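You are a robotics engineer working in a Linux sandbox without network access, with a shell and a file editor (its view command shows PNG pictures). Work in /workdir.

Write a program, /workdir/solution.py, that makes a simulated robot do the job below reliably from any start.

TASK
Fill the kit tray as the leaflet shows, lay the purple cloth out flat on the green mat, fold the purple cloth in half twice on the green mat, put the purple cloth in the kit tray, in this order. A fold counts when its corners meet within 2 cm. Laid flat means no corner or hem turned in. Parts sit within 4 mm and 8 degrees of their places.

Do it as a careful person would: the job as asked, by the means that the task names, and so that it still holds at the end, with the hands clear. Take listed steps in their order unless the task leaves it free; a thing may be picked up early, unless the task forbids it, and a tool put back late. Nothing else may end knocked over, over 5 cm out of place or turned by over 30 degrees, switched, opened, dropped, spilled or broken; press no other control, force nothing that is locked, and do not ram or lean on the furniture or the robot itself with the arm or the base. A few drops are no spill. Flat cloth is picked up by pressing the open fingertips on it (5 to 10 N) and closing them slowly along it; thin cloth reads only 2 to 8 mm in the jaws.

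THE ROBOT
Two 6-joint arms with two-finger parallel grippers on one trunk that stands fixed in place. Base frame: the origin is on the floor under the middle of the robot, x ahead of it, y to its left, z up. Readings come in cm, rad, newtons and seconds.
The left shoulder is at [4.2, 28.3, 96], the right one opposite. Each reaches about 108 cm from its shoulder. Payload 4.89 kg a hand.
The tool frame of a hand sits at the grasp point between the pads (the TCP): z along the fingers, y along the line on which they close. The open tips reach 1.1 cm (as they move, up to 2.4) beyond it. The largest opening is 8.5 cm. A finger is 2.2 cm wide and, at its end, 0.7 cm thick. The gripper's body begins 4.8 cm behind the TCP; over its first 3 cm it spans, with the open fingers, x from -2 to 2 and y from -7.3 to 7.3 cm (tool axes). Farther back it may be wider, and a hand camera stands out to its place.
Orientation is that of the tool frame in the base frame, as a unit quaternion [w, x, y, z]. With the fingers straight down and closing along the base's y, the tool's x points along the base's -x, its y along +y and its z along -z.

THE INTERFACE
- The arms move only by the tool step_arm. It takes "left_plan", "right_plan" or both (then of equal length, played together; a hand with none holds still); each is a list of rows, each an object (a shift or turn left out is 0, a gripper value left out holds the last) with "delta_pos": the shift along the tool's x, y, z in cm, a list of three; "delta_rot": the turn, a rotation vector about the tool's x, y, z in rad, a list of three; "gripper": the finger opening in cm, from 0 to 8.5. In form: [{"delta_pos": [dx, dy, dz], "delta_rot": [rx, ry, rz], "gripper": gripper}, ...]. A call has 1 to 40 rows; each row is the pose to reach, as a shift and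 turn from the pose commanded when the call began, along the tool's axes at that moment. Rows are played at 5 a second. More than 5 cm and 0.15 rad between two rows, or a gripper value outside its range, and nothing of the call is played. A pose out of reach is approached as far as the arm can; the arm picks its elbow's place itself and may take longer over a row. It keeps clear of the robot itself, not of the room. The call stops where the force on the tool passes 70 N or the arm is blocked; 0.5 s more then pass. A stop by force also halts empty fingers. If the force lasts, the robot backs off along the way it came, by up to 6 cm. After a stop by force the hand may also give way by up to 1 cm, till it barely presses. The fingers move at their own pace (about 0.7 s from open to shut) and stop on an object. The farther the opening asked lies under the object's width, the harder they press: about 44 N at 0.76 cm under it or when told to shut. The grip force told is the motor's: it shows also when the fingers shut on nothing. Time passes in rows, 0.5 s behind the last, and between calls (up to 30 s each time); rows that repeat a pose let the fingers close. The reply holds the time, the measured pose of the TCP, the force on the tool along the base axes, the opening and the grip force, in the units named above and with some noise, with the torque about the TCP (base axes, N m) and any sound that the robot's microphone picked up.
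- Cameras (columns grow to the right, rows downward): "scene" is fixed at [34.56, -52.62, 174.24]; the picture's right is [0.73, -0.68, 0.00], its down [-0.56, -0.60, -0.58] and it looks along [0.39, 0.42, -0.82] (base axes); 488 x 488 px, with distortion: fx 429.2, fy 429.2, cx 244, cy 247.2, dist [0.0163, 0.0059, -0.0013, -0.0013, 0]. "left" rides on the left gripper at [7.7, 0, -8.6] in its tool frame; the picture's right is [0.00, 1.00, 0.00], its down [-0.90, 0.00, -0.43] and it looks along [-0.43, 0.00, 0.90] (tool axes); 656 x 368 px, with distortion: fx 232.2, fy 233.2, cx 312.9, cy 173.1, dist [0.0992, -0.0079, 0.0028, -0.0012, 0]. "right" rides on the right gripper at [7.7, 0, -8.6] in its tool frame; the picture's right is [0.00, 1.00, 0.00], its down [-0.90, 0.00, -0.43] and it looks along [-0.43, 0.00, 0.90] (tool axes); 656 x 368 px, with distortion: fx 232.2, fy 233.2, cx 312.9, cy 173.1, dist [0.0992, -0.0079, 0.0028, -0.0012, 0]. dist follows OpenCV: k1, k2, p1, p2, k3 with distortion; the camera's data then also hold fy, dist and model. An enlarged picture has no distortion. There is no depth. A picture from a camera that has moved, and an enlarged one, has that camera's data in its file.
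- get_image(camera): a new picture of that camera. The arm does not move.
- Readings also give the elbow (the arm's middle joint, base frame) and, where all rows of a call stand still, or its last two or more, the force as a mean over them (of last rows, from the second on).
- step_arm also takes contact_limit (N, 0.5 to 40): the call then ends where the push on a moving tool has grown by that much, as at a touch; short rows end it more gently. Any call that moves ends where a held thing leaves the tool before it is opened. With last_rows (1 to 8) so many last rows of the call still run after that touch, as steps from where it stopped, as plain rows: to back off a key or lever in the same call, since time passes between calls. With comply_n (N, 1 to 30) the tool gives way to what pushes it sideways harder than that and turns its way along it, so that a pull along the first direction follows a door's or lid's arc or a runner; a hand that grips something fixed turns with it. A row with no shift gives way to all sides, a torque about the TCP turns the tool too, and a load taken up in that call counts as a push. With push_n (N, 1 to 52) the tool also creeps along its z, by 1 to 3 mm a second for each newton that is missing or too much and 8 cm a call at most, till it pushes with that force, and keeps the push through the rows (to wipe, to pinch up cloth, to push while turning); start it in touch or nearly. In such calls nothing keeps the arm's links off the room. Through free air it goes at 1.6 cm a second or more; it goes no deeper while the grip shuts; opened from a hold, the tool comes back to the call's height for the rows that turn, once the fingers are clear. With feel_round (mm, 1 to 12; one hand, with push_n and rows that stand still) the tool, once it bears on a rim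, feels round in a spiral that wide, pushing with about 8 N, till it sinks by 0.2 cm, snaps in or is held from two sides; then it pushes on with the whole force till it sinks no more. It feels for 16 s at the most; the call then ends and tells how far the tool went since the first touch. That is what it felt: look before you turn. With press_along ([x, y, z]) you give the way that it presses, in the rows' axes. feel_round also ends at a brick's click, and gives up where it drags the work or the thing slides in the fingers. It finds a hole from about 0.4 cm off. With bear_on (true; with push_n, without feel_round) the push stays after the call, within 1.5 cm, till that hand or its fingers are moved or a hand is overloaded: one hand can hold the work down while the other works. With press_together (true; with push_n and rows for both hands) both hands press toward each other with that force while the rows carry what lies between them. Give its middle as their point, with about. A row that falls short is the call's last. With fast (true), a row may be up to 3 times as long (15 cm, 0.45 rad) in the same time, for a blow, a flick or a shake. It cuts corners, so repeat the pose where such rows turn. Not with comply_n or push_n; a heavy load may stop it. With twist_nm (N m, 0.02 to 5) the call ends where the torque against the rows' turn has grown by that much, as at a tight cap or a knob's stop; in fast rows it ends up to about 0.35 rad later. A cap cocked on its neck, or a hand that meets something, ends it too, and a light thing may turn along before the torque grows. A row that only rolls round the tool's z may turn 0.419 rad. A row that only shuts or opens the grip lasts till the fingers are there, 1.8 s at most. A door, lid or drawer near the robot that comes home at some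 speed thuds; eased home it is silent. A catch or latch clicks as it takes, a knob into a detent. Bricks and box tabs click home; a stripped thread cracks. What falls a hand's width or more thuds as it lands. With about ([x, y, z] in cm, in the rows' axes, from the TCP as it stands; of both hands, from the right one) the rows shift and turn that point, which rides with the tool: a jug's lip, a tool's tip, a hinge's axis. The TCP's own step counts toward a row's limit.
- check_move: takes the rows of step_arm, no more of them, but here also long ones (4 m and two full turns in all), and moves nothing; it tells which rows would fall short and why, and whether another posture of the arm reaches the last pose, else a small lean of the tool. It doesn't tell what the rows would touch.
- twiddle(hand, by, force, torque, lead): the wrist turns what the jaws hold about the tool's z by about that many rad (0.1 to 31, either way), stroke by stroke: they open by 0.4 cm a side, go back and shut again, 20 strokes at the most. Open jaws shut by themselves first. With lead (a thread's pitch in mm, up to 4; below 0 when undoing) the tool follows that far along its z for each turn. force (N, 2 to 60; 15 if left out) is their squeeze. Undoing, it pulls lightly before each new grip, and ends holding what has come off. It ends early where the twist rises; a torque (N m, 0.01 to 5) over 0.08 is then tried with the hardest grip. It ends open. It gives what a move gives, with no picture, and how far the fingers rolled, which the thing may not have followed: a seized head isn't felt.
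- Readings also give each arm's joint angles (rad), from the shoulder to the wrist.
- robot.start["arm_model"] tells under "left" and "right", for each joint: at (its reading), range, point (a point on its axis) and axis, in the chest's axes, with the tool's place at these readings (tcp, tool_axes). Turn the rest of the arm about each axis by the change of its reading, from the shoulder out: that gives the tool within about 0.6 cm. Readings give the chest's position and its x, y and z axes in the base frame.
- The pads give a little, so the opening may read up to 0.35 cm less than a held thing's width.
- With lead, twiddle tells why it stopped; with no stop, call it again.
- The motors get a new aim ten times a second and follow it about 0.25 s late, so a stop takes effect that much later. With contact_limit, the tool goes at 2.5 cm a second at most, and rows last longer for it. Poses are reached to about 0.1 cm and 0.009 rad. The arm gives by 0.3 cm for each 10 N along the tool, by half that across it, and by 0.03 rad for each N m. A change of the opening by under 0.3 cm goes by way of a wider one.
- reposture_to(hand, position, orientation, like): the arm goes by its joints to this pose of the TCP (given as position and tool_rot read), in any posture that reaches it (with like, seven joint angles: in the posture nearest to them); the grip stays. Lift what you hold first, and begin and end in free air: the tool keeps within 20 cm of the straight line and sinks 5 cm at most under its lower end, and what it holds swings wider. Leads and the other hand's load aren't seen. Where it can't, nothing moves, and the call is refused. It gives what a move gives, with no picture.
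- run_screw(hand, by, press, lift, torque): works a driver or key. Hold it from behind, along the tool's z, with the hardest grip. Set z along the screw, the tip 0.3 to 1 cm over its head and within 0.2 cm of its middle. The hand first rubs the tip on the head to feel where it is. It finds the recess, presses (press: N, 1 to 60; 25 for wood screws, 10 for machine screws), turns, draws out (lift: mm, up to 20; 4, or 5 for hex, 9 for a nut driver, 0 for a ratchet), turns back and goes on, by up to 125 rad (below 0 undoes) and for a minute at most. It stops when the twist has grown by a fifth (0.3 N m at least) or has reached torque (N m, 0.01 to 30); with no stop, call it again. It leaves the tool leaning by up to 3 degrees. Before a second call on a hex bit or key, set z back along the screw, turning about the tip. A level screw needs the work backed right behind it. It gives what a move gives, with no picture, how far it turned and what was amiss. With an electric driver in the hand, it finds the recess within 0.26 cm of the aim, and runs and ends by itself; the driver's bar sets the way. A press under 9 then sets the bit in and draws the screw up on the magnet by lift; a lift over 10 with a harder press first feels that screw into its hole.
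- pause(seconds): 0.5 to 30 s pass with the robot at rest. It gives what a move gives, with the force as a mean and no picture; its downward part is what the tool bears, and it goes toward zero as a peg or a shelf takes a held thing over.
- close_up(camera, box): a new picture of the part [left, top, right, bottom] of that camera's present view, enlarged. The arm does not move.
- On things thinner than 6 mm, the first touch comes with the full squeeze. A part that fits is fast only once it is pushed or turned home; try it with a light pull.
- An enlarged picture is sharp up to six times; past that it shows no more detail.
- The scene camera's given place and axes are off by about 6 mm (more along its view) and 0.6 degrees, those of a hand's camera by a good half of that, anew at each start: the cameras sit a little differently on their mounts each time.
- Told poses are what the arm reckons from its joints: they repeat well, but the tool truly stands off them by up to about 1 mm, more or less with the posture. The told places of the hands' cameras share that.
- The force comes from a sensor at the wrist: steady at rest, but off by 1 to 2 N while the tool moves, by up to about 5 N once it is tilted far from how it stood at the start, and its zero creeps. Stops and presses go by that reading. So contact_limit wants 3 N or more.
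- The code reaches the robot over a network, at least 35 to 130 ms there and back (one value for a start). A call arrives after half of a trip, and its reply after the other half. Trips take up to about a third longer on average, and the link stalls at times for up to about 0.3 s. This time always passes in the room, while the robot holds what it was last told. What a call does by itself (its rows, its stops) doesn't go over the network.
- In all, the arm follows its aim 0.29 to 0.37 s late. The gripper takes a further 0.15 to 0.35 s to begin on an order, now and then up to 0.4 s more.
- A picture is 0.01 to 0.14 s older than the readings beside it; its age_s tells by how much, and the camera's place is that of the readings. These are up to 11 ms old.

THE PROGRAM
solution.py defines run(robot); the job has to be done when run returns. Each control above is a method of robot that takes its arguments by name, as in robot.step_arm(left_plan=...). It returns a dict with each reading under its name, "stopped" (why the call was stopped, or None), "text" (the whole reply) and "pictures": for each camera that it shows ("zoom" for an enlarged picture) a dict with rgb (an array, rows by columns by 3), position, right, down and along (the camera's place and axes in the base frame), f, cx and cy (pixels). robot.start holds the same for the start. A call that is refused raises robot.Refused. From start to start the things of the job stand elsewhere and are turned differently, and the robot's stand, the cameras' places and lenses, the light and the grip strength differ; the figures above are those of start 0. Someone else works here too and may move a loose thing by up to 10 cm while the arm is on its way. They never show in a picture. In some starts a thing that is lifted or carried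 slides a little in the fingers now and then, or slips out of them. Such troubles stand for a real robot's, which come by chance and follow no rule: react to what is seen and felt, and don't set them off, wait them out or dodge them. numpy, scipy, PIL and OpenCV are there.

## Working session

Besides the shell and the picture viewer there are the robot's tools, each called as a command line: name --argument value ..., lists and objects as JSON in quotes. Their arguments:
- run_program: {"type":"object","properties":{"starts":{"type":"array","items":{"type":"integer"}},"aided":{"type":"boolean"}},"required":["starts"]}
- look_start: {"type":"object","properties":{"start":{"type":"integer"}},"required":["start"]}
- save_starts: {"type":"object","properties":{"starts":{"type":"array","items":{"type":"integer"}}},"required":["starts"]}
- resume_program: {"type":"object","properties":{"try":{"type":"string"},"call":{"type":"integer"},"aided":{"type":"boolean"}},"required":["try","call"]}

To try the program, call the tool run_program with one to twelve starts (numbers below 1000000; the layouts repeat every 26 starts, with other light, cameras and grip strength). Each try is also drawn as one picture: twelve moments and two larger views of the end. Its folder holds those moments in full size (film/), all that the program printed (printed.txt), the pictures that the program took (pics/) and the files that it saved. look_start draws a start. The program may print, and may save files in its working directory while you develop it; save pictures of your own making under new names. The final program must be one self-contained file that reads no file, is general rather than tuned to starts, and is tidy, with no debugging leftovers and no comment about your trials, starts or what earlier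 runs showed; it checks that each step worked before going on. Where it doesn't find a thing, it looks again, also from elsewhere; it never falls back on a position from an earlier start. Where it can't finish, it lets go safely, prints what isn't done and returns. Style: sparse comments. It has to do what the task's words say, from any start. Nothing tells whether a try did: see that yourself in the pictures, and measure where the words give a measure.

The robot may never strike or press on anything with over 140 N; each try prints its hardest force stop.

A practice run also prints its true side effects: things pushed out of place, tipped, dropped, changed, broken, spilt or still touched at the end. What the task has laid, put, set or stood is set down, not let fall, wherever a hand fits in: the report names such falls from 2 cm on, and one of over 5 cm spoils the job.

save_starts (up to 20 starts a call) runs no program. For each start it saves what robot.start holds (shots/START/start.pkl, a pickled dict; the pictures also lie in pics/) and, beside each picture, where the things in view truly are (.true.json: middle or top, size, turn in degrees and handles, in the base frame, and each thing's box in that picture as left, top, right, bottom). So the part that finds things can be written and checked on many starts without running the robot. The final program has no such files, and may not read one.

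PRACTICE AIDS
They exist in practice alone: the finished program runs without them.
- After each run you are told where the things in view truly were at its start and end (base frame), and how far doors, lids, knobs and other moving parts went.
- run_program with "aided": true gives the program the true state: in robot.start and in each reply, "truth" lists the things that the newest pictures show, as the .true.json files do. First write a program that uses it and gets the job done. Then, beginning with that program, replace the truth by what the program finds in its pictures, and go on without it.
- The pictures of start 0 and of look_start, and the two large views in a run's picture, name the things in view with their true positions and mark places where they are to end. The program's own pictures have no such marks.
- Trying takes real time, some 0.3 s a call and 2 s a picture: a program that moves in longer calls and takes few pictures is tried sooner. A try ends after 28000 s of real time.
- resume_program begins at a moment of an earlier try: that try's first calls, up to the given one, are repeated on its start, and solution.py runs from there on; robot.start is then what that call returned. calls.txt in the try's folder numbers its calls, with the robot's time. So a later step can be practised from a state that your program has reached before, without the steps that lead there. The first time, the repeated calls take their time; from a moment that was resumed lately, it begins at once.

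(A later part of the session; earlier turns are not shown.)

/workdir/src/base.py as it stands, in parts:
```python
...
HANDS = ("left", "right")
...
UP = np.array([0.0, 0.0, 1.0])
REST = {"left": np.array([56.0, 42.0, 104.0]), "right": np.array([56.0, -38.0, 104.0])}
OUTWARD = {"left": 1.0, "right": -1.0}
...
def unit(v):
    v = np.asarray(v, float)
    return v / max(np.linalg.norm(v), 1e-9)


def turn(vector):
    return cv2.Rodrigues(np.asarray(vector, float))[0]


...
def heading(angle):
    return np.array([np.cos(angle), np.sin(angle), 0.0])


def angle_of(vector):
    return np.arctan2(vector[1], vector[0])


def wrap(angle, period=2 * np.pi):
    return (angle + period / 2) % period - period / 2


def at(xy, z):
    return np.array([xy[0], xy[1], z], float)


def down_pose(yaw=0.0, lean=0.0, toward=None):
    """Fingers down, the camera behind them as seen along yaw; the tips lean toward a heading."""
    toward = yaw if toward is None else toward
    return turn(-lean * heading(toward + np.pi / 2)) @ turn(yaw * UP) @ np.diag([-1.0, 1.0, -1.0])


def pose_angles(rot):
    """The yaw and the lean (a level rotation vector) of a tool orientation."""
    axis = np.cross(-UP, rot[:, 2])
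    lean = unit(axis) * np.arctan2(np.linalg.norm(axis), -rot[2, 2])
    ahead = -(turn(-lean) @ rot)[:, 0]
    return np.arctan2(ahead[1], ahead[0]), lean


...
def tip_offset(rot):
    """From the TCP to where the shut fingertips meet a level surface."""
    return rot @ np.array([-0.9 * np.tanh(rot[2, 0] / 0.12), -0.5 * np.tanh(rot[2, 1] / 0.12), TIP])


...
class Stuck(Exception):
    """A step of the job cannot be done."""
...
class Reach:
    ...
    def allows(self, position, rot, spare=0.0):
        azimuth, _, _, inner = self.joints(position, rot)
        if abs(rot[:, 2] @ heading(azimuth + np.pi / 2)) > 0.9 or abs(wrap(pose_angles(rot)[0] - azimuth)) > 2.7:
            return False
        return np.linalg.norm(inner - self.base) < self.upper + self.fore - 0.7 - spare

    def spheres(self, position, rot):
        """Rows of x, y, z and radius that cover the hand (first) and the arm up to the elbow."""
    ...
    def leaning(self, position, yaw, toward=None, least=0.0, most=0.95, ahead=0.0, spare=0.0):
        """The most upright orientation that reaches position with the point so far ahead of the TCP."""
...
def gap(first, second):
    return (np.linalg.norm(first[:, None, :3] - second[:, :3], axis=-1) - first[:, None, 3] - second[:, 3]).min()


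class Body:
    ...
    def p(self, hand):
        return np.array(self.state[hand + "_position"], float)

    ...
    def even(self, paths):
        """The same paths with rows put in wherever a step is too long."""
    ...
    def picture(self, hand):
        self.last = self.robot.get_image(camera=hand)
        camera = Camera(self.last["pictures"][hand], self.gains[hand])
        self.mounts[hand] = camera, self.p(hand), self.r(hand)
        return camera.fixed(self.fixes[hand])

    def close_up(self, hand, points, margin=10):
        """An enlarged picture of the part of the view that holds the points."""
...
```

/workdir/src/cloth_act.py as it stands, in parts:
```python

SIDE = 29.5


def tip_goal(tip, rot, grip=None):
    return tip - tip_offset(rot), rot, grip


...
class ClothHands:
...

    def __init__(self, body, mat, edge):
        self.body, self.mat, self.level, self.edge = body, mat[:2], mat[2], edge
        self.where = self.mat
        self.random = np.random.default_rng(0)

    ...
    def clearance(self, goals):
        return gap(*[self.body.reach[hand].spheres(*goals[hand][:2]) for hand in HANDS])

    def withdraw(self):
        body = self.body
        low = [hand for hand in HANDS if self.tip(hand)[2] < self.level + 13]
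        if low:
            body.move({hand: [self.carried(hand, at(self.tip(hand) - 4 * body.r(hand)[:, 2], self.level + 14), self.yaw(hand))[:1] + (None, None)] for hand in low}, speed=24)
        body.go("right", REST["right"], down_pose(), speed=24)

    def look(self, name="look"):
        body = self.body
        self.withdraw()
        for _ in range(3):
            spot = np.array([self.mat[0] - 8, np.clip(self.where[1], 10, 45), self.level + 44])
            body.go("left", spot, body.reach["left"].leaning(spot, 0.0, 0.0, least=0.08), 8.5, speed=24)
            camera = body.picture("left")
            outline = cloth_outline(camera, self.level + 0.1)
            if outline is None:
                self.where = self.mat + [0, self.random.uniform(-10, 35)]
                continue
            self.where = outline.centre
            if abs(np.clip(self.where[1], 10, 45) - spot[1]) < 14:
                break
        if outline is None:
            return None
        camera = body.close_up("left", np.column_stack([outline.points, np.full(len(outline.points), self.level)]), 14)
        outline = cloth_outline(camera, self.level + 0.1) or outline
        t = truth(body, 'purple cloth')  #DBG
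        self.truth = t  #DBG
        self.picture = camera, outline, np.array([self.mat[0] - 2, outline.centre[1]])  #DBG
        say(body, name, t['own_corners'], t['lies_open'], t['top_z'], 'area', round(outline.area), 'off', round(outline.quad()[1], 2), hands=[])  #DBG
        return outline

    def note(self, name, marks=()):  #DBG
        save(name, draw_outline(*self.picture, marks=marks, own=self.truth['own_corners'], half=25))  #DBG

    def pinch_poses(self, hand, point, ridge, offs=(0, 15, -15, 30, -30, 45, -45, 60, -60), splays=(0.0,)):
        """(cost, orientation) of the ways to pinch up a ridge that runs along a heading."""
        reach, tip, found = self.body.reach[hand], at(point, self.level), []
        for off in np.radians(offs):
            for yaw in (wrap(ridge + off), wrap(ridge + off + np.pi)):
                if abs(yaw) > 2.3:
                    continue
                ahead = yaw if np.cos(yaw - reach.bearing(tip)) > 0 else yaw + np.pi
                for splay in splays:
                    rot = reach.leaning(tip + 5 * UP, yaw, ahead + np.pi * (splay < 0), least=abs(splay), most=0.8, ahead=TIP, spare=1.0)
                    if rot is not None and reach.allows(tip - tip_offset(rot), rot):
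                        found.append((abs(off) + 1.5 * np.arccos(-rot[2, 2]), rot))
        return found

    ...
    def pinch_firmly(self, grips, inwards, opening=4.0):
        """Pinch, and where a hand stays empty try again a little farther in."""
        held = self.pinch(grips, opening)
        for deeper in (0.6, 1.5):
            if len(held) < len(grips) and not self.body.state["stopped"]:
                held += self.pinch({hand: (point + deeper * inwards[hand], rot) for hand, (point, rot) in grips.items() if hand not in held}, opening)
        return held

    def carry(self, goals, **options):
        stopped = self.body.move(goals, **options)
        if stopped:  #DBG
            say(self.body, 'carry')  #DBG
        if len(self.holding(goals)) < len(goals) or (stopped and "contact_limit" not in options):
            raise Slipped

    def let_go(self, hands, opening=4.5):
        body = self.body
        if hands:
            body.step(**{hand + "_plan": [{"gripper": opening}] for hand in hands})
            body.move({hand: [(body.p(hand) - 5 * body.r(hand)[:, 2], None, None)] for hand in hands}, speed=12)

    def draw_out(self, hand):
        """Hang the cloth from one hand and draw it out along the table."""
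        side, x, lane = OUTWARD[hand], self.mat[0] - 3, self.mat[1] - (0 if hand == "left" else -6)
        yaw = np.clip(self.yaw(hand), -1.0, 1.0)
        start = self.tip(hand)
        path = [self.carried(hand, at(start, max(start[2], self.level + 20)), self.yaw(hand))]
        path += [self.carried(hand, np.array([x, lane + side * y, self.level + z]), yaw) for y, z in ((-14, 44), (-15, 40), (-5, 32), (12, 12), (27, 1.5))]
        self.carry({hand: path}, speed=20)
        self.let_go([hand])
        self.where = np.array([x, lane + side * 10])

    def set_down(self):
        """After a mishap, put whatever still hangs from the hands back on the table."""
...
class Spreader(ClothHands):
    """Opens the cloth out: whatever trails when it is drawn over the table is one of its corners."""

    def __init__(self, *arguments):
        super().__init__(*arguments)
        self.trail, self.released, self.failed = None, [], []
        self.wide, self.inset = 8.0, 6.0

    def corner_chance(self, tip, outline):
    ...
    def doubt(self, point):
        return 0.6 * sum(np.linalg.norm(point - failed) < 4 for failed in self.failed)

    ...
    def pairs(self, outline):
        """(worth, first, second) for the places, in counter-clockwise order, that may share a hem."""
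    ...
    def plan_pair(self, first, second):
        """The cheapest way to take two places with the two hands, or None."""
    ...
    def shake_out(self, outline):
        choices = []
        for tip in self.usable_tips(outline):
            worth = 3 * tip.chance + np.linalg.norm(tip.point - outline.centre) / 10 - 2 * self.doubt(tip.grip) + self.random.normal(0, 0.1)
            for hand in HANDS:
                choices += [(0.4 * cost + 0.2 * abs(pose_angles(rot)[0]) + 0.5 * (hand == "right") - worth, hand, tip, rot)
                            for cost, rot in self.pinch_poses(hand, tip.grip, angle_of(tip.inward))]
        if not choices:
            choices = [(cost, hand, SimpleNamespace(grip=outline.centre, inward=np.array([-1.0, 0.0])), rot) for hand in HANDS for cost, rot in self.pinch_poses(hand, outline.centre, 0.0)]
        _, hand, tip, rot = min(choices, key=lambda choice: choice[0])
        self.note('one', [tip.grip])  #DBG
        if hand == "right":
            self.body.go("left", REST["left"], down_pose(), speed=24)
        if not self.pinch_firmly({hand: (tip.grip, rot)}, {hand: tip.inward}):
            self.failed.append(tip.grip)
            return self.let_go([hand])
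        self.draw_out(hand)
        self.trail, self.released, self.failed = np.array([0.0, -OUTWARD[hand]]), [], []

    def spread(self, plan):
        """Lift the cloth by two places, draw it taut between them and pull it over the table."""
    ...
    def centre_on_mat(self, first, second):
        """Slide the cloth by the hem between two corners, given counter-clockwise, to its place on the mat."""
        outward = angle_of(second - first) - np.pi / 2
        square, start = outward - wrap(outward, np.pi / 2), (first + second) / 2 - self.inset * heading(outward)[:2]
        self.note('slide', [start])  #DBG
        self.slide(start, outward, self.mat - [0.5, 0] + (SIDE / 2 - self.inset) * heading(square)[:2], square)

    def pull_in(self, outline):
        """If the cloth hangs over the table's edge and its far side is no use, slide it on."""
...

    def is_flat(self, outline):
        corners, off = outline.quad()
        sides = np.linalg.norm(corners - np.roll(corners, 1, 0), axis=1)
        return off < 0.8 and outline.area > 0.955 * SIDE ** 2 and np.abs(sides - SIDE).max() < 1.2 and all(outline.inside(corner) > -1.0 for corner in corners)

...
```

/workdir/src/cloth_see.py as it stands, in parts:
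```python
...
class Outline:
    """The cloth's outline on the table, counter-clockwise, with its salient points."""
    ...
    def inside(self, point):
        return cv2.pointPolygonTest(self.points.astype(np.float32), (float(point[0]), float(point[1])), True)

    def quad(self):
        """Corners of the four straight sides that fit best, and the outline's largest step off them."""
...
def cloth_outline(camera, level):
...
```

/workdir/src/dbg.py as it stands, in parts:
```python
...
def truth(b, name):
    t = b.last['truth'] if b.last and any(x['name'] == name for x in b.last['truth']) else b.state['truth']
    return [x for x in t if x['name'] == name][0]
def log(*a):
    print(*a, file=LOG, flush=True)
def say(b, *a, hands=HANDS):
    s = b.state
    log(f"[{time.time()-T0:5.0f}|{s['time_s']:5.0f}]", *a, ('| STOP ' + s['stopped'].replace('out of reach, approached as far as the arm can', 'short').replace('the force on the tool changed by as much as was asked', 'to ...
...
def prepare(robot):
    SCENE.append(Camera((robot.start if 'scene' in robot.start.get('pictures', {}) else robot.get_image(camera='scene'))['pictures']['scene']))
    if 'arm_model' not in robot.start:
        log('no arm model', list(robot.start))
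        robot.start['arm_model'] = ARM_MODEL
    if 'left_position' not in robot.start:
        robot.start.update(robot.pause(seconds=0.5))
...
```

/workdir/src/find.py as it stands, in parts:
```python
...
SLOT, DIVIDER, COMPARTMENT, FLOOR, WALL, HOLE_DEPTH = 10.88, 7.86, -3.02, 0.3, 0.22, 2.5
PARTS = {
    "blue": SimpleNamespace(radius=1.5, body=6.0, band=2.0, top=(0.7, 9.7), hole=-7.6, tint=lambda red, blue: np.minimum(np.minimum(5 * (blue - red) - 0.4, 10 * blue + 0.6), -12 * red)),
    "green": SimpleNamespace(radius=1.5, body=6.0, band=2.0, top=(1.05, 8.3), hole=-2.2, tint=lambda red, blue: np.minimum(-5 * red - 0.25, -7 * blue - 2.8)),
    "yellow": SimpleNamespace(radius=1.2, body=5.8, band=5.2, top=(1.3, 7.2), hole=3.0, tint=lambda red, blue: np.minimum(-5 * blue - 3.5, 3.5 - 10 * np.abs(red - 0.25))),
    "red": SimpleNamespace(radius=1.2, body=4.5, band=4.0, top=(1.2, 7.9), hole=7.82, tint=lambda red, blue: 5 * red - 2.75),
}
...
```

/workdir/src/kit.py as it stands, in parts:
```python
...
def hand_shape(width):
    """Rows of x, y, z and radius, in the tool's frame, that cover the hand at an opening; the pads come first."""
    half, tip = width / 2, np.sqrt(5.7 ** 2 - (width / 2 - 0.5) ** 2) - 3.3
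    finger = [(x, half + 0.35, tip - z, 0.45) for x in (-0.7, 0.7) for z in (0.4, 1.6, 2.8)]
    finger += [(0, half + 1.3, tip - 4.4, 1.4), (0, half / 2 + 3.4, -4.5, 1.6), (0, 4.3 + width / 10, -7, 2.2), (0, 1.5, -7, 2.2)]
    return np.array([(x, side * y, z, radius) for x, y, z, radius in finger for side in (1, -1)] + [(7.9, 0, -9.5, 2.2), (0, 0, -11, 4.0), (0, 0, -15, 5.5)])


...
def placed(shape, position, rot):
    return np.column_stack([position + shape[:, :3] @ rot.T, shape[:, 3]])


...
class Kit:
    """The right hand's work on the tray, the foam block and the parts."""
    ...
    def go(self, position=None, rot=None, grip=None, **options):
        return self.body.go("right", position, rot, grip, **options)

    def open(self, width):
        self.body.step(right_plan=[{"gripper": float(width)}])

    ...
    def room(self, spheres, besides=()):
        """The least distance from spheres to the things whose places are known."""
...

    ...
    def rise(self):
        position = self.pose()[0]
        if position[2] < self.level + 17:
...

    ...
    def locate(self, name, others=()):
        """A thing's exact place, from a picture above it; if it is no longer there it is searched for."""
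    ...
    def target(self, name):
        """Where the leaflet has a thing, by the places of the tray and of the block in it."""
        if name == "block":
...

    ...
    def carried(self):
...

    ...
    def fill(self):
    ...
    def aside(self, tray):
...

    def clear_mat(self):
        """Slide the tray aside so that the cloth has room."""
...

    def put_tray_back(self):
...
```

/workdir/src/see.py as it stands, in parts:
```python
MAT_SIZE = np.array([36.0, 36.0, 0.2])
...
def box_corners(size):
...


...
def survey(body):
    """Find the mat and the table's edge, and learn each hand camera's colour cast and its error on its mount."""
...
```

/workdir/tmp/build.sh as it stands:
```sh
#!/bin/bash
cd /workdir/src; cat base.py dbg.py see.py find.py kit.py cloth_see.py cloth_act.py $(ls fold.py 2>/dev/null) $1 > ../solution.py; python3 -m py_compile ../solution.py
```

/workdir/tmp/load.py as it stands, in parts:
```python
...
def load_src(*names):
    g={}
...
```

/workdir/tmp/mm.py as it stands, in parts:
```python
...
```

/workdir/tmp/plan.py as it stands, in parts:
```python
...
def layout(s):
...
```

```bash
cd /workdir && cat runs/024_start50/log.txt runs/025_start50/log.txt | cut -c1-220; python3 tmp/mm.py tmp/a.png 4 400 runs/023_start50/v0[3578]*.png runs/023_start50/v1[01]*.png runs/024_start50/v0[1-6]*.png
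```

```text
variant 0
[  343|  160] laid  | l p[82.5, 1.9, 77.8] F[-1.2, 1.2, 2.3] o0.35 g15.2 | r p[70.8, 3.2, 77.8] F[-0.4, 1.5, 1.4] o0.4 g15.1
    laid [[84.6, 15.2, 74.7], [84.4, 14.5, 74.5], [85.1, 13.5, 74.4], [84.6, 15.0, 74.9]] 0.25 77.0
[  355|  164] off  | l p[82.5, 1.9, 86.7] F[-0.1, -0.3, -0.4] o3.95 g0.0 | r p[54.8, -8.4, 85.4] F[-1.5, 0.9, -0.6] o4.0 g0.1
[  363|  170] look [[84.6, 15.2, 74.7], [84.4, 14.5, 74.5], [85.1, 13.5, 74.4], [84.6, 15.0, 74.9]] 0.26 76.0 area 229 off 0.41 
    fold2 [[84.6, 15.2, 74.7], [84.4, 14.5, 74.5], [85.1, 13.5, 74.4], [84.6, 15.0, 74.9]] 0.26 76.0
[  371|  176] over  | r p[77.0, 1.9, 77.1] F[-0.3, -0.2, -0.6] o4.0 g0.0
[  376|  177] pressed  | r p[77.1, 2.0, 76.8] F[-1.4, 0.1, 7.2] o4.08 g1.3
[  389|  180] shut | STOP row 8 (right hand): the held thing left the tool | r p[77.1, 1.9, 77.0] F[-0.8, 0.6, 1.8] o1.45 g2.1
[  398|  182] pinched  | r p[77.0, 1.9, 79.0] F[-0.5, -0.1, -0.6] o0.4 g22.7
[  414|  184] up  | r p[77.0, 2.0, 96.5] F[-1.0, 0.4, -1.1] o0.4 g22.8
    up [[83.0, 1.9, 80.2], [83.1, 1.4, 80.9], [83.9, -0.4, 81.0], [82.7, 3.1, 80.6]] 0.07 95.3
[  448|  188] laid  | r p[81.6, -21.7, 77.7] F[-0.5, 0.5, 0.1] o0.45 g22.6
    laid [[88.0, -8.2, 75.0], [87.7, -8.5, 74.8], [88.5, -9.8, 74.6], [87.9, -8.2, 75.2]] 0.25 76.6
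    end [[88.0, -8.3, 75.0], [87.7, -8.5, 74.8], [88.5, -9.8, 74.6], [87.9, -8.3, 75.2]] 0.26 76.3
variant 1
[   54|  160] laid  | l p[82.5, 1.8, 77.8] F[-1.0, 0.7, 2.6] o0.35 g15.1 | r p[70.8, 3.2, 77.9] F[-0.6, 1.3, 0.8] o0.4 g15.0
    laid [[84.6, 15.2, 74.7], [84.4, 14.5, 74.5], [85.2, 13.4, 74.4], [84.6, 15.0, 74.9]] 0.25 77.0
[   67|  164] off  | l p[82.5, 1.9, 86.7] F[0.0, -0.3, -0.6] o3.95 g0.0 | r p[54.9, -8.4, 85.3] F[-1.8, 1.5, 0.1] o4.0 g0.1
[   74|  169] look [[84.6, 15.2, 74.7], [84.4, 14.5, 74.5], [85.2, 13.4, 74.4], [84.6, 15.0, 74.9]] 0.26 76.0 area 229 off 0.48 
    fold2 [[84.6, 15.2, 74.7], [84.4, 14.5, 74.5], [85.2, 13.4, 74.4], [84.6, 15.0, 74.9]] 0.26 76.0
[   82|  176] over  | r p[77.0, 2.8, 77.1] F[-0.5, -0.3, -0.2] o5.0 g0.0
[   88|  177] pressed  | r p[77.0, 2.8, 76.6] F[-1.5, 0.3, 6.8] o5.08 g1.8
[  124|  183] shut  | r p[77.1, 2.7, 77.0] F[-0.4, -2.3, 6.2] o0.53 g22.6
[  130|  184] pinched  | r p[76.9, 2.7, 78.7] F[-0.9, -0.2, -0.8] o0.47 g22.7
[  143|  187] up  | r p[77.1, 2.9, 96.5] F[-0.2, -0.1, -1.5] o0.47 g22.7
    up [[82.7, 3.7, 80.5], [82.9, 3.1, 81.0], [83.6, 1.8, 80.9], [82.7, 4.1, 83.1]] 0.07 96.2
[  167|  191] laid  | r p[81.7, -21.8, 77.8] F[0.1, 0.1, -0.1] o0.47 g23.1
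    laid [[87.0, -8.1, 75.0], [87.5, -8.7, 75.0], [88.2, -9.1, 74.8], [86.8, -10.6, 75.1]] 0.24 78.2
    end [[87.0, -8.1, 75.0], [87.5, -8.6, 75.0], [88.2, -9.1, 74.8], [86.9, -10.5, 75.1]] 0.26 77.5
```

View /workdir/tmp/a.png

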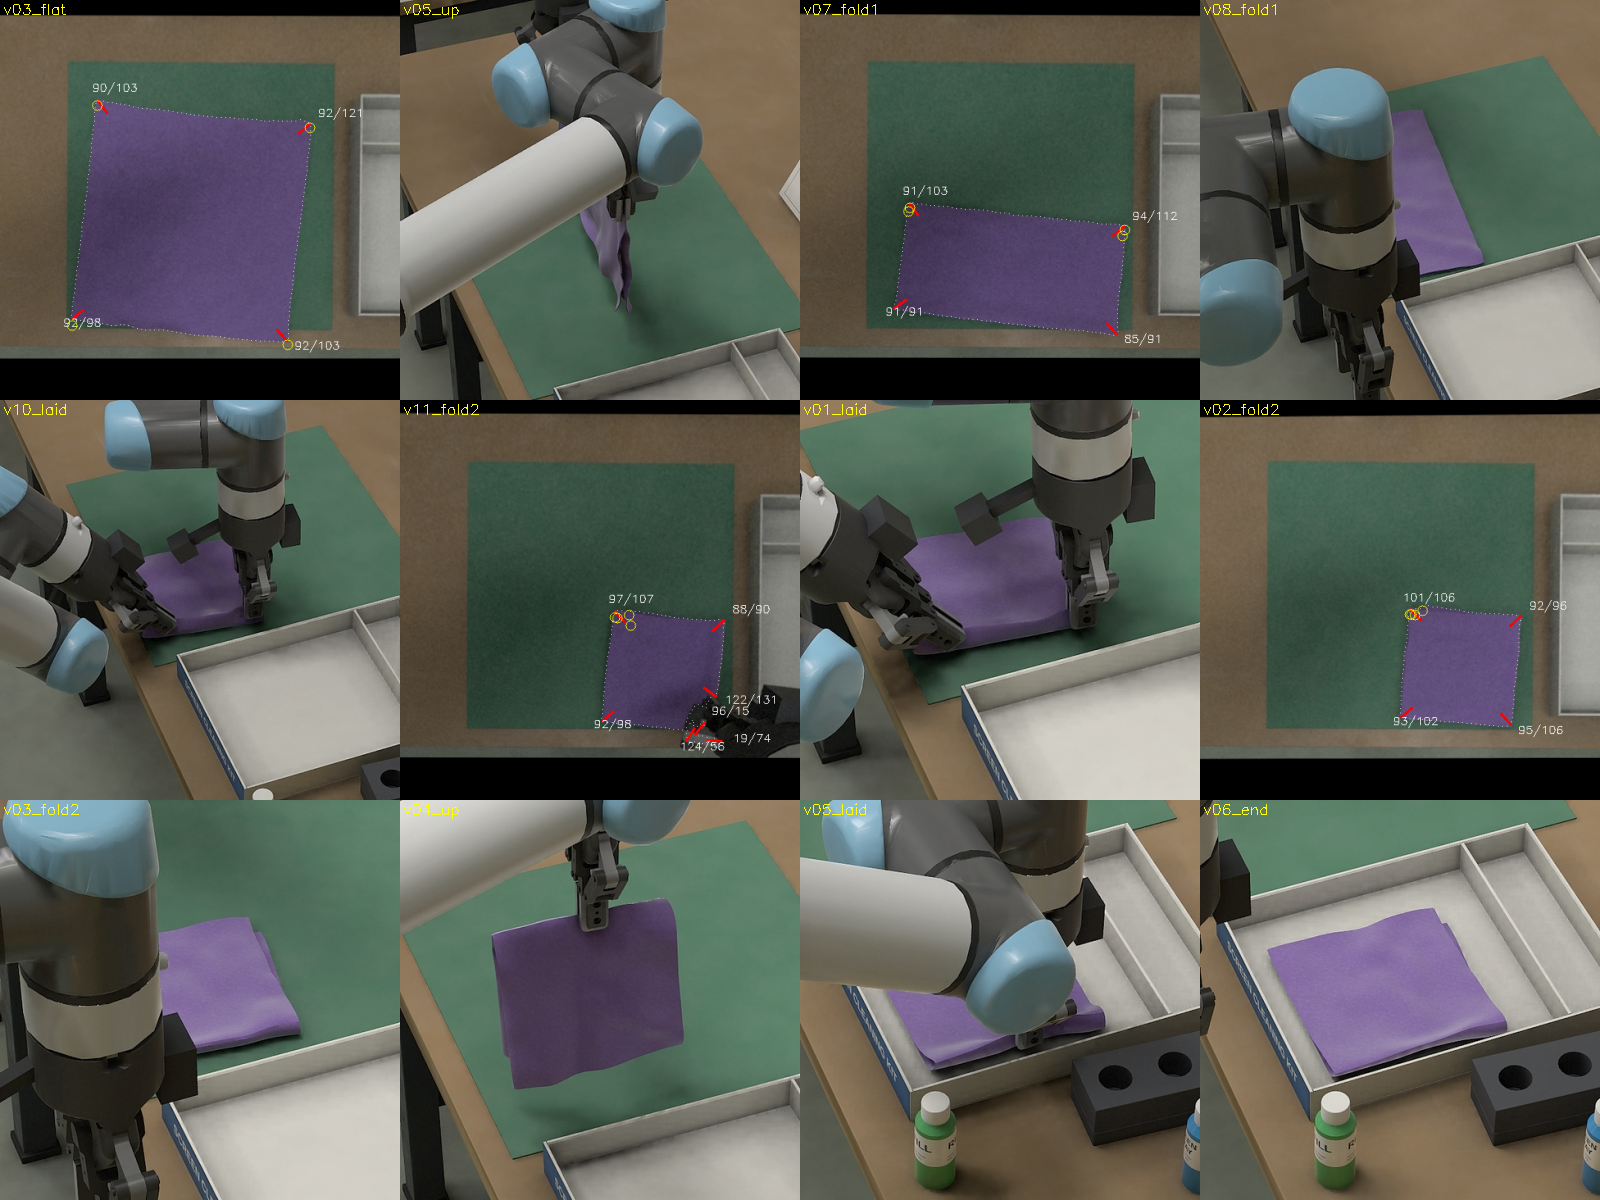

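```bash
cd /workdir && cat > tmp/t17.py <<'EOF'
from replay import *
st=pickle.load(open('shots/0/start.pkl','rb')); b=Body(SimpleNamespace(start=st))
path=((-24,18),(-23,14.8),(-14,11.8),(-9,8),(-4,3),(0,1.2))
for mx in (81.5,86.5):
  for my in (-3.5,1.5,6.5,11.5,16.5):
    w=Spreader(b,np.array([mx,my,74.2]),mx-20.5)
    def poses(y,z,far,lean):
        out={}
        for h in HANDS:
            if h==far: out[h]=w.carried(h,np.array([mx-2.8,y,74.2+z]),0.0)
            else: out[h]=tip_goal(np.array([mx-13.5,y,74.2+z]),down_pose(0,lean))
        return out
    for far in HANDS:
      s=f'{mx} {my:5} far={far[0]} '
      for lean in (0.55,0.7,0.85):
        s+=f'| pinch {w.clearance(poses(my,0,far,lean)):4.1f}'
        for way in (1,-1):
            end=np.clip(14,my-1.5,my+15.5) if way>0 else np.clip(-2,my-15.5,my+1.5)
            P=[poses(end+way*a,z,far,lean) for a,z in path]
            s+=f' {"+-"[way<0]}{min(w.clearance(p) for p in P):5.1f}/{max(np.arccos(-p[far][1][2,2]) for p in P):.2f}'
      print(s)
EOF
python3 tmp/t17.py
```

```text
81.5  -3.5 far=l | pinch  2.8 +  2.4/0.12 -  2.2/0.00| pinch  4.6 +  4.0/0.12 -  4.2/0.00| pinch  6.1 +  5.1/0.12 -  6.1/0.00
81.5  -3.5 far=r | pinch  2.8 +  2.7/0.00 -  0.8/0.33| pinch  4.6 +  4.6/0.00 -  1.9/0.33| pinch  6.1 +  6.1/0.00 -  2.9/0.33
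81.5   1.5 far=l | pinch  2.8 +  2.6/0.06 -  2.2/0.00| pinch  4.6 +  4.3/0.06 -  4.2/0.00| pinch  6.1 +  5.6/0.06 -  6.1/0.00
81.5   1.5 far=r | pinch  2.8 +  2.6/0.06 -  0.8/0.33| pinch  4.6 +  4.3/0.06 -  1.9/0.33| pinch  6.1 +  5.6/0.06 -  2.9/0.33
81.5   6.5 far=l | pinch  2.8 +  2.6/0.06 -  2.2/0.00| pinch  4.6 +  4.3/0.06 -  4.2/0.00| pinch  6.1 +  5.6/0.06 -  6.1/0.00
81.5   6.5 far=r | pinch  2.8 +  2.6/0.06 -  0.8/0.33| pinch  4.6 +  4.3/0.06 -  1.9/0.33| pinch  6.1 +  5.6/0.06 -  2.9/0.33
81.5  11.5 far=l | pinch  2.8 +  2.6/0.06 -  2.2/0.00| pinch  4.6 +  4.3/0.06 -  4.2/0.00| pinch  6.1 +  5.6/0.06 -  6.1/0.00
81.5  11.5 far=r | pinch  2.8 +  2.6/0.06 -  0.8/0.33| pinch  4.6 +  4.3/0.06 -  1.9/0.33| pinch  6.1 +  5.6/0.06 -  2.9/0.33
81.5  16.5 far=l | pinch  2.4 +  2.5/0.06 -  2.1/0.00| pinch  4.4 +  4.3/0.06 -  4.1/0.00| pinch  6.1 +  5.6/0.06 -  6.1/0.00
81.5  16.5 far=r | pinch  2.4 +  2.5/0.09 - -0.1/0.42| pinch  4.0 +  4.2/0.09 -  0.9/0.42| pinch  5.1 +  5.4/0.09 -  1.9/0.42
86.5  -3.5 far=l | pinch  2.8 +  1.3/0.27 -  2.2/0.00| pinch  4.6 +  2.4/0.27 -  4.2/0.00| pinch  6.1 +  3.4/0.27 -  6.1/0.00
86.5  -3.5 far=r | pinch  2.8 +  2.2/0.15 - -1.0/0.48| pinch  4.6 +  3.8/0.15 -  0.0/0.48| pinch  6.1 +  4.8/0.15 -  1.0/0.48
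86.5   1.5 far=l | pinch  2.8 +  1.9/0.21 -  2.2/0.00| pinch  4.6 +  3.1/0.21 -  4.2/0.00| pinch  6.1 +  4.1/0.21 -  6.1/0.00
86.5   1.5 far=r | pinch  2.8 +  1.9/0.21 - -1.0/0.48| pinch  4.6 +  3.1/0.21 -  0.0/0.48| pinch  6.1 +  4.1/0.21 -  1.0/0.48
86.5   6.5 far=l | pinch  2.8 +  1.9/0.21 -  2.2/0.00| pinch  4.6 +  3.1/0.21 -  4.2/0.00| pinch  6.1 +  4.1/0.21 -  6.1/0.00
86.5   6.5 far=r | pinch  2.7 +  1.9/0.21 - -1.0/0.48| pinch  4.4 +  3.1/0.21 -  0.0/0.48| pinch  5.9 +  4.1/0.21 -  1.0/0.48
86.5  11.5 far=l | pinch  2.7 +  1.9/0.21 -  2.2/0.00| pinch  4.6 +  3.1/0.21 -  4.2/0.00| pinch  6.1 +  4.1/0.21 -  6.1/0.00
86.5  11.5 far=r | pinch  2.2 +  1.9/0.21 - -1.0/0.48| pinch  3.8 +  3.1/0.21 -  0.0/0.48| pinch  4.8 +  4.1/0.21 -  1.0/0.48
86.5  16.5 far=l | pinch  2.4 +  1.8/0.21 -  2.1/0.00| pinch  4.3 +  3.1/0.21 -  4.1/0.00| pinch  6.1 +  4.1/0.21 -  6.1/0.00
86.5  16.5 far=r | pinch  1.3 +  1.6/0.24 - -1.9/0.57| pinch  2.5 +  2.8/0.24 - -0.9/0.57| pinch  3.4 +  3.8/0.24 -  0.1/0.57
```

```bash
cd /workdir && cp src/cloth_act.py src/old/cloth_act_v2.py && python3 - <<'EOF'
p='src/cloth_act.py'; s=open(p).read()
s=s.replace('''    def __init__(self, body, mat, edge):
        self.body, self.mat, self.level, self.edge = body, mat[:2], mat[2], edge
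        self.where = self.mat
''','''    def __init__(self, kit):
        self.kit, self.body, self.mat, self.level, self.edge = kit, kit.body, kit.mat.foot[:2], kit.level + MAT_SIZE[2], kit.edge
        self.where = self.mat + [0, 25]
''')
a=s.index('    def look(self, name="look"):'); b=s.index('    def note(self, name, marks=()):')
s=s[:a]+'''    def look(self, name="look"):
        body = self.body
        self.withdraw()
        outline = None
        for y in (None, None, -5, 45, 20):
            spot = np.array([self.mat[0] - 8, np.clip(self.where[1] if outline or y is None else y, -5, 45), self.level + 44])
            body.go("left", spot, body.reach["left"].leaning(spot, 0.0, 0.0, least=0.08), 8.5, speed=24)
            outline = cloth_outline(body.picture("left"), self.level + 0.1)
            if outline is not None:
                self.where = outline.centre
                if abs(np.clip(self.where[1], -5, 45) - spot[1]) < 12:
                    break
        if outline is None:
            raise Stuck("the purple cloth was not found")
        return self.look_closely("left", outline, name)

    def look_closely(self, hand, outline, name):
        body = self.body
        camera = body.close_up(hand, np.column_stack([outline.points, np.full(len(outline.points), self.level)]), 14)
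        outline = cloth_outline(camera, self.level + 0.1) or outline
        t = self.truth = truth(body, 'purple cloth')  #DBG
        self.picture = camera, outline, np.array([self.mat[0] - 2, outline.centre[1]])  #DBG
        q, off = outline.quad()  #DBG
        say(body, name, t['own_corners'], t['lies_open'], t['top_z'], 'area', round(outline.area), 'off', round(off, 2), 'sides', np.round(np.linalg.norm(q - np.roll(q, 1, 0), axis=1), 2).tolist(), hands=[])  #DBG
        return outline

'''+s[b:]
s=s.replace('''                    if rot is not None and reach.allows(tip - tip_offset(rot), rot):
''','''                    if rot is not None and reach.allows(tip - tip_offset(rot), rot) and self.kit.room(placed(hand_shape(4.5), tip - tip_offset(rot), rot)) > 0.3:
''')
s=s.replace('''        path = [self.carried(hand, at(start, max(start[2], self.level + 20)), self.yaw(hand))]
''','''        path = [self.carried(hand, at(start, max(start[2], self.level + (20 if start[1] > self.mat[1] - 22 else 40))), self.yaw(hand))]
''')
s=s.replace('''    def __init__(self, *arguments):
        super().__init__(*arguments)
        self.trail, self.released, self.failed = None, [], []
        self.wide, self.inset = 8.0, 6.0
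''','''    def __init__(self, kit):
        super().__init__(kit)
        self.trail, self.released, self.failed = None, [], []
        self.best, self.stale, self.slides = 0.0, 0, 0
''')
s=s.replace('self.wide','8.0').replace('self.inset','SLIDE_INSET').replace('SIDE = 29.5\n','SIDE, SLIDE_INSET = 29.5, 6.0\n')
s=s.replace('''        if not choices:
            choices = [(cost, hand, SimpleNamespace(grip=outline.centre, inward=np.array([-1.0, 0.0])), rot) for hand in HANDS for cost, rot in self.pinch_poses(hand, outline.centre, 0.0)]
''','''        for point in [] if choices else 0.6 * outline.points[::20] + 0.4 * outline.centre:
            tip = SimpleNamespace(grip=point, inward=unit(outline.centre - point))
            if point[0] > self.edge + 2 and outline.inside(point) > 0:
                choices += [(cost + 2 * self.doubt(point) - 0.2 * outline.inside(point), hand, tip, rot) for hand in HANDS for cost, rot in self.pinch_poses(hand, point, 0.0, (0, 45, 90, -45))]
        if not choices:
            raise Stuck("the purple cloth is out of reach")
''')
s=s[:s.index('    def is_flat(self, outline):')]+'''    def open_further(self, outline):
        """One step toward a flat cloth."""
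        if self.slides < 2 and self.pull_in(outline):
            self.slides += 1
            return
        self.best, self.stale, self.slides = max(self.best, outline.area), 0 if outline.area > self.best + 25 else self.stale + 1, 0
        choice = None
        if self.stale < 4 and (self.trail is not None or outline.area > 0.6 * SIDE ** 2):
            for worth, first, second in self.pairs(outline)[:6]:
                plan = self.plan_pair(first, second) if choice is None or worth > choice[0] else None
                log('   pair', round(worth, 2), np.round([first.chance, second.chance], 2), np.round(first.point), np.round(second.point), plan and round(plan.cost, 2))  #DBG
                if plan is not None and worth - 0.25 * plan.cost > (0.2 if choice is None else choice[0]):
                    choice = worth - 0.25 * plan.cost, plan
        if choice is None:
            self.best, self.stale = 0.0, 0
            self.shake_out(outline)
        else:
            self.note('two' + '-+'[choice[1].way > 0], [point for point, _ in choice[1].grips.values()])  #DBG
            self.spread(choice[1])
'''
open(p,'w').write(s)
EOF
cat > src/fold.py <<'EOF'


FOLDS = (
    SimpleNamespace(line=np.pi / 2, way=np.pi / 2, yaws=(-np.pi, 0.0), leans=(0.0, 0.0), inset=2.2, bias=0.25, path=((-23, 18), (-20, 13), (-14, 7), (-5, 3), (0, 1.5))),
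    SimpleNamespace(line=0.0, way=-np.pi / 2, yaws=(0.0, 0.0), leans=(0.0, 0.7), inset=2.0, bias=0.6, path=((-24, 18), (-23, 14.8), (-14, 11.8), (-9, 8), (-4, 3), (0, 1.2))),
)
STOW_PATH = ((-16, 20), (-16, 15.5), (-10, 11), (-4, 4.5), (0, 1.2))


def side_middle(outline, angle):
    """The middle of the side that faces a heading."""
    corners = outline.quad()[0]
    middles = (corners + np.roll(corners, 1, 0)) / 2
    return middles[np.argmax(middles @ heading(angle)[:2])]


def is_folded(outline, times):
    """Whether the outline is that of the whole cloth after so many folds with its corners together."""
    corners, off = outline.quad()
    sides = np.sort(np.linalg.norm(corners - np.roll(corners, 1, 0), axis=1))
    if times == 0:
        return off < 0.8 and outline.area > 0.955 * SIDE ** 2 and np.abs(sides - SIDE).max() < 1.2 and all(outline.inside(corner) > -1.0 for corner in corners)
    return off < 1.2 and np.abs(sides - SIDE / np.array([2, 2, times, times]) - 0.3).max() < 1.5


class Folder(Spreader):
    """Folds the cloth by lifting it along its middle line and laying it down double."""

    def held_at(self, hand, tip, yaw, lean):
        return tip_goal(tip, down_pose(yaw, lean)) if lean else self.carried(hand, tip, yaw)

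    def ridge_pose(self, hand, point, yaw, lean=0.0):
        poses = [rot for _, rot in self.pinch_poses(hand, point, yaw, (0,), (lean,)) if abs(wrap(pose_angles(rot)[0] - yaw)) < 0.1]
        if not poses:
            raise Stuck("the purple cloth is out of reach")
        return poses[0]

    def fold(self, outline, fold, spine):
        """Fold along a line and lay the fold's middle at spine; False if the cloth was not pinched up."""
        body = self.body
        ends = side_middle(outline, fold.line), side_middle(outline, fold.line + np.pi)
        line = fold.line + wrap(angle_of(ends[0] - ends[1]) - fold.line)
        inwards, grips = {hand: -OUTWARD[hand] * heading(line)[:2] for hand in HANDS}, {}
        for hand, end, yaw, lean in zip(HANDS, ends, fold.yaws, fold.leans):
            point = end + fold.inset * inwards[hand] + fold.bias * heading(line + fold.way)[:2]
            grips[hand] = point, self.ridge_pose(hand, point, line + yaw, lean)
        self.note('fold', [point for point, _ in grips.values()])  #DBG
        if len(self.pinch_firmly(grips, inwards)) < 2:
            self.part_hands()
            return False
        self.carry({hand: [self.held_at(hand, at(self.tip(hand), self.level + 18), line + yaw, lean)] for hand, yaw, lean in zip(HANDS, fold.yaws, fold.leans)}, speed=12)
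        self.carry({hand: [(body.p(hand) + 2 * OUTWARD[hand] * heading(line), None, None)] for hand in HANDS}, speed=1.5, contact_limit=3)
        half = np.linalg.norm(self.tip("left") - self.tip("right")) / 2 - 0.25
        say(body, 'hanging', round(2 * half - np.linalg.norm(grips['left'][0] - grips['right'][0]), 2), truth(body, 'purple cloth')['own_corners'])  #DBG
        goals = {}
        for hand, yaw, lean in zip(HANDS, fold.yaws, fold.leans):
            end = at(spine, self.level) + OUTWARD[hand] * half * heading(fold.line)
            goals[hand] = [self.held_at(hand, end + s * heading(fold.line + fold.way) + z * UP, fold.line + yaw, lean) for s, z in fold.path]
        self.carry(goals, speed=10)
        say(body, 'laid double')  #DBG
        self.part_hands()
        self.where = spine
        return True

    def part_hands(self):
        self.let_go(HANDS, 4.0)
        self.body.go("right", self.body.p("right") + [-8, -4, 5])

    def stow(self, outline):
        """Take the folded cloth by its fold and lay it in the tray's large compartment; False if it was not pinched up."""
        body, reach, tray = self.body, self.body.reach["right"], self.kit.places["tray"]
        spine, inward = side_middle(outline, -np.pi / 2), unit(side_middle(outline, np.pi / 2) - side_middle(outline, -np.pi / 2))
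        yaw, point = angle_of(inward) - np.pi / 2, spine + 1.2 * inward
        self.note('stow', [point])  #DBG
        body.go("left", REST["left"], down_pose(), speed=24)
        if not self.pinch_firmly({"right": (point, self.ridge_pose("right", point, yaw))}, {"right": 0.6 * inward}):
            self.let_go(["right"])
            return False
        self.carry({"right": [self.carried("right", at(point, self.level + 20), yaw), self.carried("right", at(point, self.level + 29), yaw)]}, speed=12)
        say(body, 'hanging', truth(body, 'purple cloth')['own_corners'], hands=['right'])  #DBG
        yaw = wrap(tray.yaw + np.pi / 2, np.pi)
        way = min((yaw - np.pi / 2, yaw + np.pi / 2), key=lambda way: not reach.allows(tray([0, COMPARTMENT, 20]) - 10 * heading(way), down_pose(yaw)))
        end = tray([0, COMPARTMENT, FLOOR]) + 6.8 * heading(way)
        self.carry({"right": [self.carried("right", end + s * heading(way) + z * UP, yaw) for s, z in ((STOW_PATH[0][0], 29), *STOW_PATH)]}, speed=10)
        say(body, 'stowed', round(np.degrees(yaw)), round(np.degrees(way)), hands=['right'])  #DBG
        self.let_go(["right"], 3.0)
        self.where = end[:2]
        return True

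    def in_tray(self):
        tray = self.kit.locate("tray")
        outline = cloth_outline(self.body.picture("right"), self.level + 0.1)
        if outline is None:
            return False
        outline = self.look_closely("right", outline, 'in tray')
        self.note('tray')  #DBG
        return is_folded(outline, 2) and np.abs((outline.points - tray([0, COMPARTMENT, 0])[:2]) @ tray.axes[:2, :2]).max() < 10.6

    def on_mat(self, outline):
        return np.abs(outline.points - self.mat).max() < 17.6

    def advance(self, outline, folds):
        """Take the next step with the cloth, which has had so many folds (None: not yet flat); gives their new number, 3 once it is in the tray."""
        if is_folded(outline, 0):
            self.trail, self.released, self.failed, self.best, self.stale = None, [], [], 0.0, 0
            if self.on_mat(outline):
                return int(self.fold(outline, FOLDS[0], self.mat - [15.0, 0]))
            corners = outline.quad()[0]
            k = np.argmax([(corners[k - 1] + corners[k]) @ (self.mat - outline.centre) for k in range(4)])
            self.centre_on_mat(corners[k - 1], corners[k])
        elif folds == 1 and is_folded(outline, 1):
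            return 1 + self.fold(outline, FOLDS[1], np.array([self.mat[0] - 7.5, np.clip(0, self.mat[1] - 14.5, self.mat[1] - 7)]))
        elif folds == 2 and is_folded(outline, 2) and self.on_mat(outline):
            return 2 if not self.stow(outline) else 3 * self.in_tray()
        else:
            self.open_further(outline)
        return 0

    def finish(self):
        folds = 0
        for _ in range(40):
            try:
                folds = self.advance(self.look(), folds)
            except Slipped:
                self.set_down()
                folds, self.trail, self.released, self.failed = 0, None, [], []
            if folds == 3:
                return
        raise Stuck("the purple cloth is not folded and in the tray")
EOF
cat > src/t_cloth.py <<'EOF'

def run(robot):
    prepare(robot)
    b = Body(robot)
    mat, edge = survey(b)
    say(b, 'survey', np.round(mat.foot, 2), round(mat.yaw, 3), edge, round(mat.error, 2), mat.count, hands=[])
    kit = Kit(b, mat, edge)
    try:
        kit.fill()
        kit.clear_mat()
        import pickle
        pickle.dump((b.gains, b.fixes, mat.foot, mat.axes, edge, {n: (p.foot, p.axes) for n, p in kit.places.items()}, (kit.home.foot, kit.home.axes)), open('state.pkl', 'wb'))
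        Folder(kit).finish()
        kit.put_tray_back()
        kit.rise()
        b.go('right', REST['right'], down_pose())
        print('done', b.state['time_s'])
    except Stuck as e:
        print('stuck', e)
EOF
tmp/build.sh t_cloth.py && cat > tmp/t18.py <<'EOF'
import sys,pickle; sys.path.insert(0,'/workdir/tmp')
from load import *
g=load_src('base','dbg','see','find','kit','cloth_see','cloth_act','fold'); globals().update(g)
st=pickle.load(open('shots/0/start.pkl','rb'))
class R:
    start=st
    def __init__(s): s.n=0
class FB(Body):
    def play(s,paths,**o):
        paths=s.even(paths); n=max(len(r) for r in paths.values())
        for i in range(n):
            for h,rows in paths.items():
                p,r,gr=rows[i]
                if not s.reach[h].allows(p,r): s.bad.append(('reach',h,np.round(p)))
                q=Rotation.from_matrix(r).as_quat(); s.state[h+'_position']=p; s.state[h+'_tool_rot']=[q[3],*q[:3]]
            s.gap=min(s.gap,gap(*[s.reach[h].spheres(s.p(h),s.r(h)) for h in HANDS]))
            s.room=min(s.room,*[s.kit.room(s.reach[h].spheres(s.p(h),s.r(h))[8:]) for h in HANDS])
            if 'contact_limit' in o: break
    def step(s,**a): s.state.update(left_opening=0.3,right_opening=0.3,stopped=None)
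g['say']=lambda *a,**k:None; g['truth']=lambda *a:{'own_corners':0}
Folder.note=lambda *a:None
import plan
def rect(c,w,h,a=0.0):
    q=(box_corners(np.array([w,h,0]))[:4]@turn(a*UP).T)[:,:2]+c
    return Outline(np.vstack([np.linspace(q[k-1],q[k],50)[:-1] for k in range(4)]))
for s in range(26):
    plan.out=[]; k=plan.layout(s); k.places['tray']=k.aside(k.places['tray'])
    for n in ('block',*PARTS): k.places[n]=k.target(n)
    b=FB(R()); b.bad=[]; b.kit=k; k.body=b; w=Folder(k); m=w.mat; res=[]
    for step in range(3):
        b.gap=b.room=99; w.withdraw(); b.go('left',[m[0]-8,m[1],118],down_pose(0,0.08))
        if step==0: w.fold(rect(m+[2,1],29.4,29.4,0.05),FOLDS[0],m-[15,0])
        if step==1: sp=np.array([m[0] - 7.5, np.clip(0, m[1] - 14.5, m[1] - 7)]); w.fold(rect(m-[7.5,0],15,29.4),FOLDS[1],sp)
        if step==2: w.stow(rect(sp+[0,7.3],15,15))
        w.withdraw(); res.append((round(b.gap,1),round(b.room,1)))
    print(s,m,[(float(a),float(c)) for a,c in res],b.bad[:3])
EOF
python3 tmp/t18.py
```

```text
0 [81.5 11.5] [(11.4, 14.2), (4.3, 13.2), (34.1, 8.0)] []
1 [81.5 -3.5] [(11.4, 14.5), (4.7, 18.5), (25.0, 2.6)] []
2 [81.5 11.5] [(11.4, 15.5), (4.3, 17.8), (34.1, 2.6)] []
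3 [81.5  1.5] [(11.4, 13.5), (4.4, 15.2), (29.3, 8.0)] []
4 [81.5  6.5] [(11.4, 13.2), (4.3, 14.9), (33.8, 2.6)] []
5 [81.5 11.5] [(11.4, 15.7), (4.3, 16.7), (34.1, 2.6)] []
6 [81.5  1.5] [(11.4, 13.2), (4.4, 15.9), (29.3, 2.6)] []
7 [81.5 11.5] [(11.4, 15.5), (4.3, 13.6), (34.1, 2.6)] []
8 [86.5 -3.5] [(11.4, 14.5), (4.1, 19.1), (27.7, 2.6)] []
9 [86.5 -3.5] [(11.4, 14.1), (4.1, 24.2), (27.7, 2.6)] []
10 [81.5 11.5] [(11.4, 13.9), (4.3, 13.0), (34.1, 8.0)] []
11 [81.5  6.5] [(11.4, 15.0), (4.3, 22.3), (33.8, 8.0)] []
12 [86.5 11.5] [(11.5, 12.6), (4.3, 15.9), (35.7, 2.6)] []
13 [81.5  6.5] [(11.4, 11.1), (4.3, 12.2), (33.8, 2.6)] []
14 [81.5 -3.5] [(11.4, 13.5), (4.7, 15.9), (25.0, 8.0)] []
15 [81.5 11.5] [(11.4, 14.8), (4.3, 20.9), (34.1, 2.6)] []
16 [81.5 11.5] [(11.4, 14.7), (4.3, 13.7), (34.1, 8.0)] []
17 [81.5  6.5] [(11.4, 12.7), (4.3, 17.0), (33.8, 2.6)] []
18 [81.5 11.5] [(11.4, 15.3), (4.3, 19.3), (34.1, 8.0)] []
19 [81.5  1.5] [(11.4, 13.2), (4.4, 17.0), (29.3, 2.6)] []
20 [81.5  1.5] [(11.4, 13.5), (4.4, 20.8), (29.3, 8.0)] []
21 [81.5 16.5] [(11.5, 16.6), (4.3, 12.8), (32.3, 2.6)] []
22 [81.5  6.5] [(11.4, 13.7), (4.3, 18.3), (33.8, 8.0)] []
23 [81.5 16.5] [(11.5, 19.5), (4.3, 22.6), (32.3, 2.6)] []
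24 [86.5 16.5] [(11.5, 10.5), (4.3, 13.6), (34.2, 8.0)] []
25 [86.5 11.5] [(11.5, 12.6), (4.3, 14.3), (35.7, 2.6)] []
```

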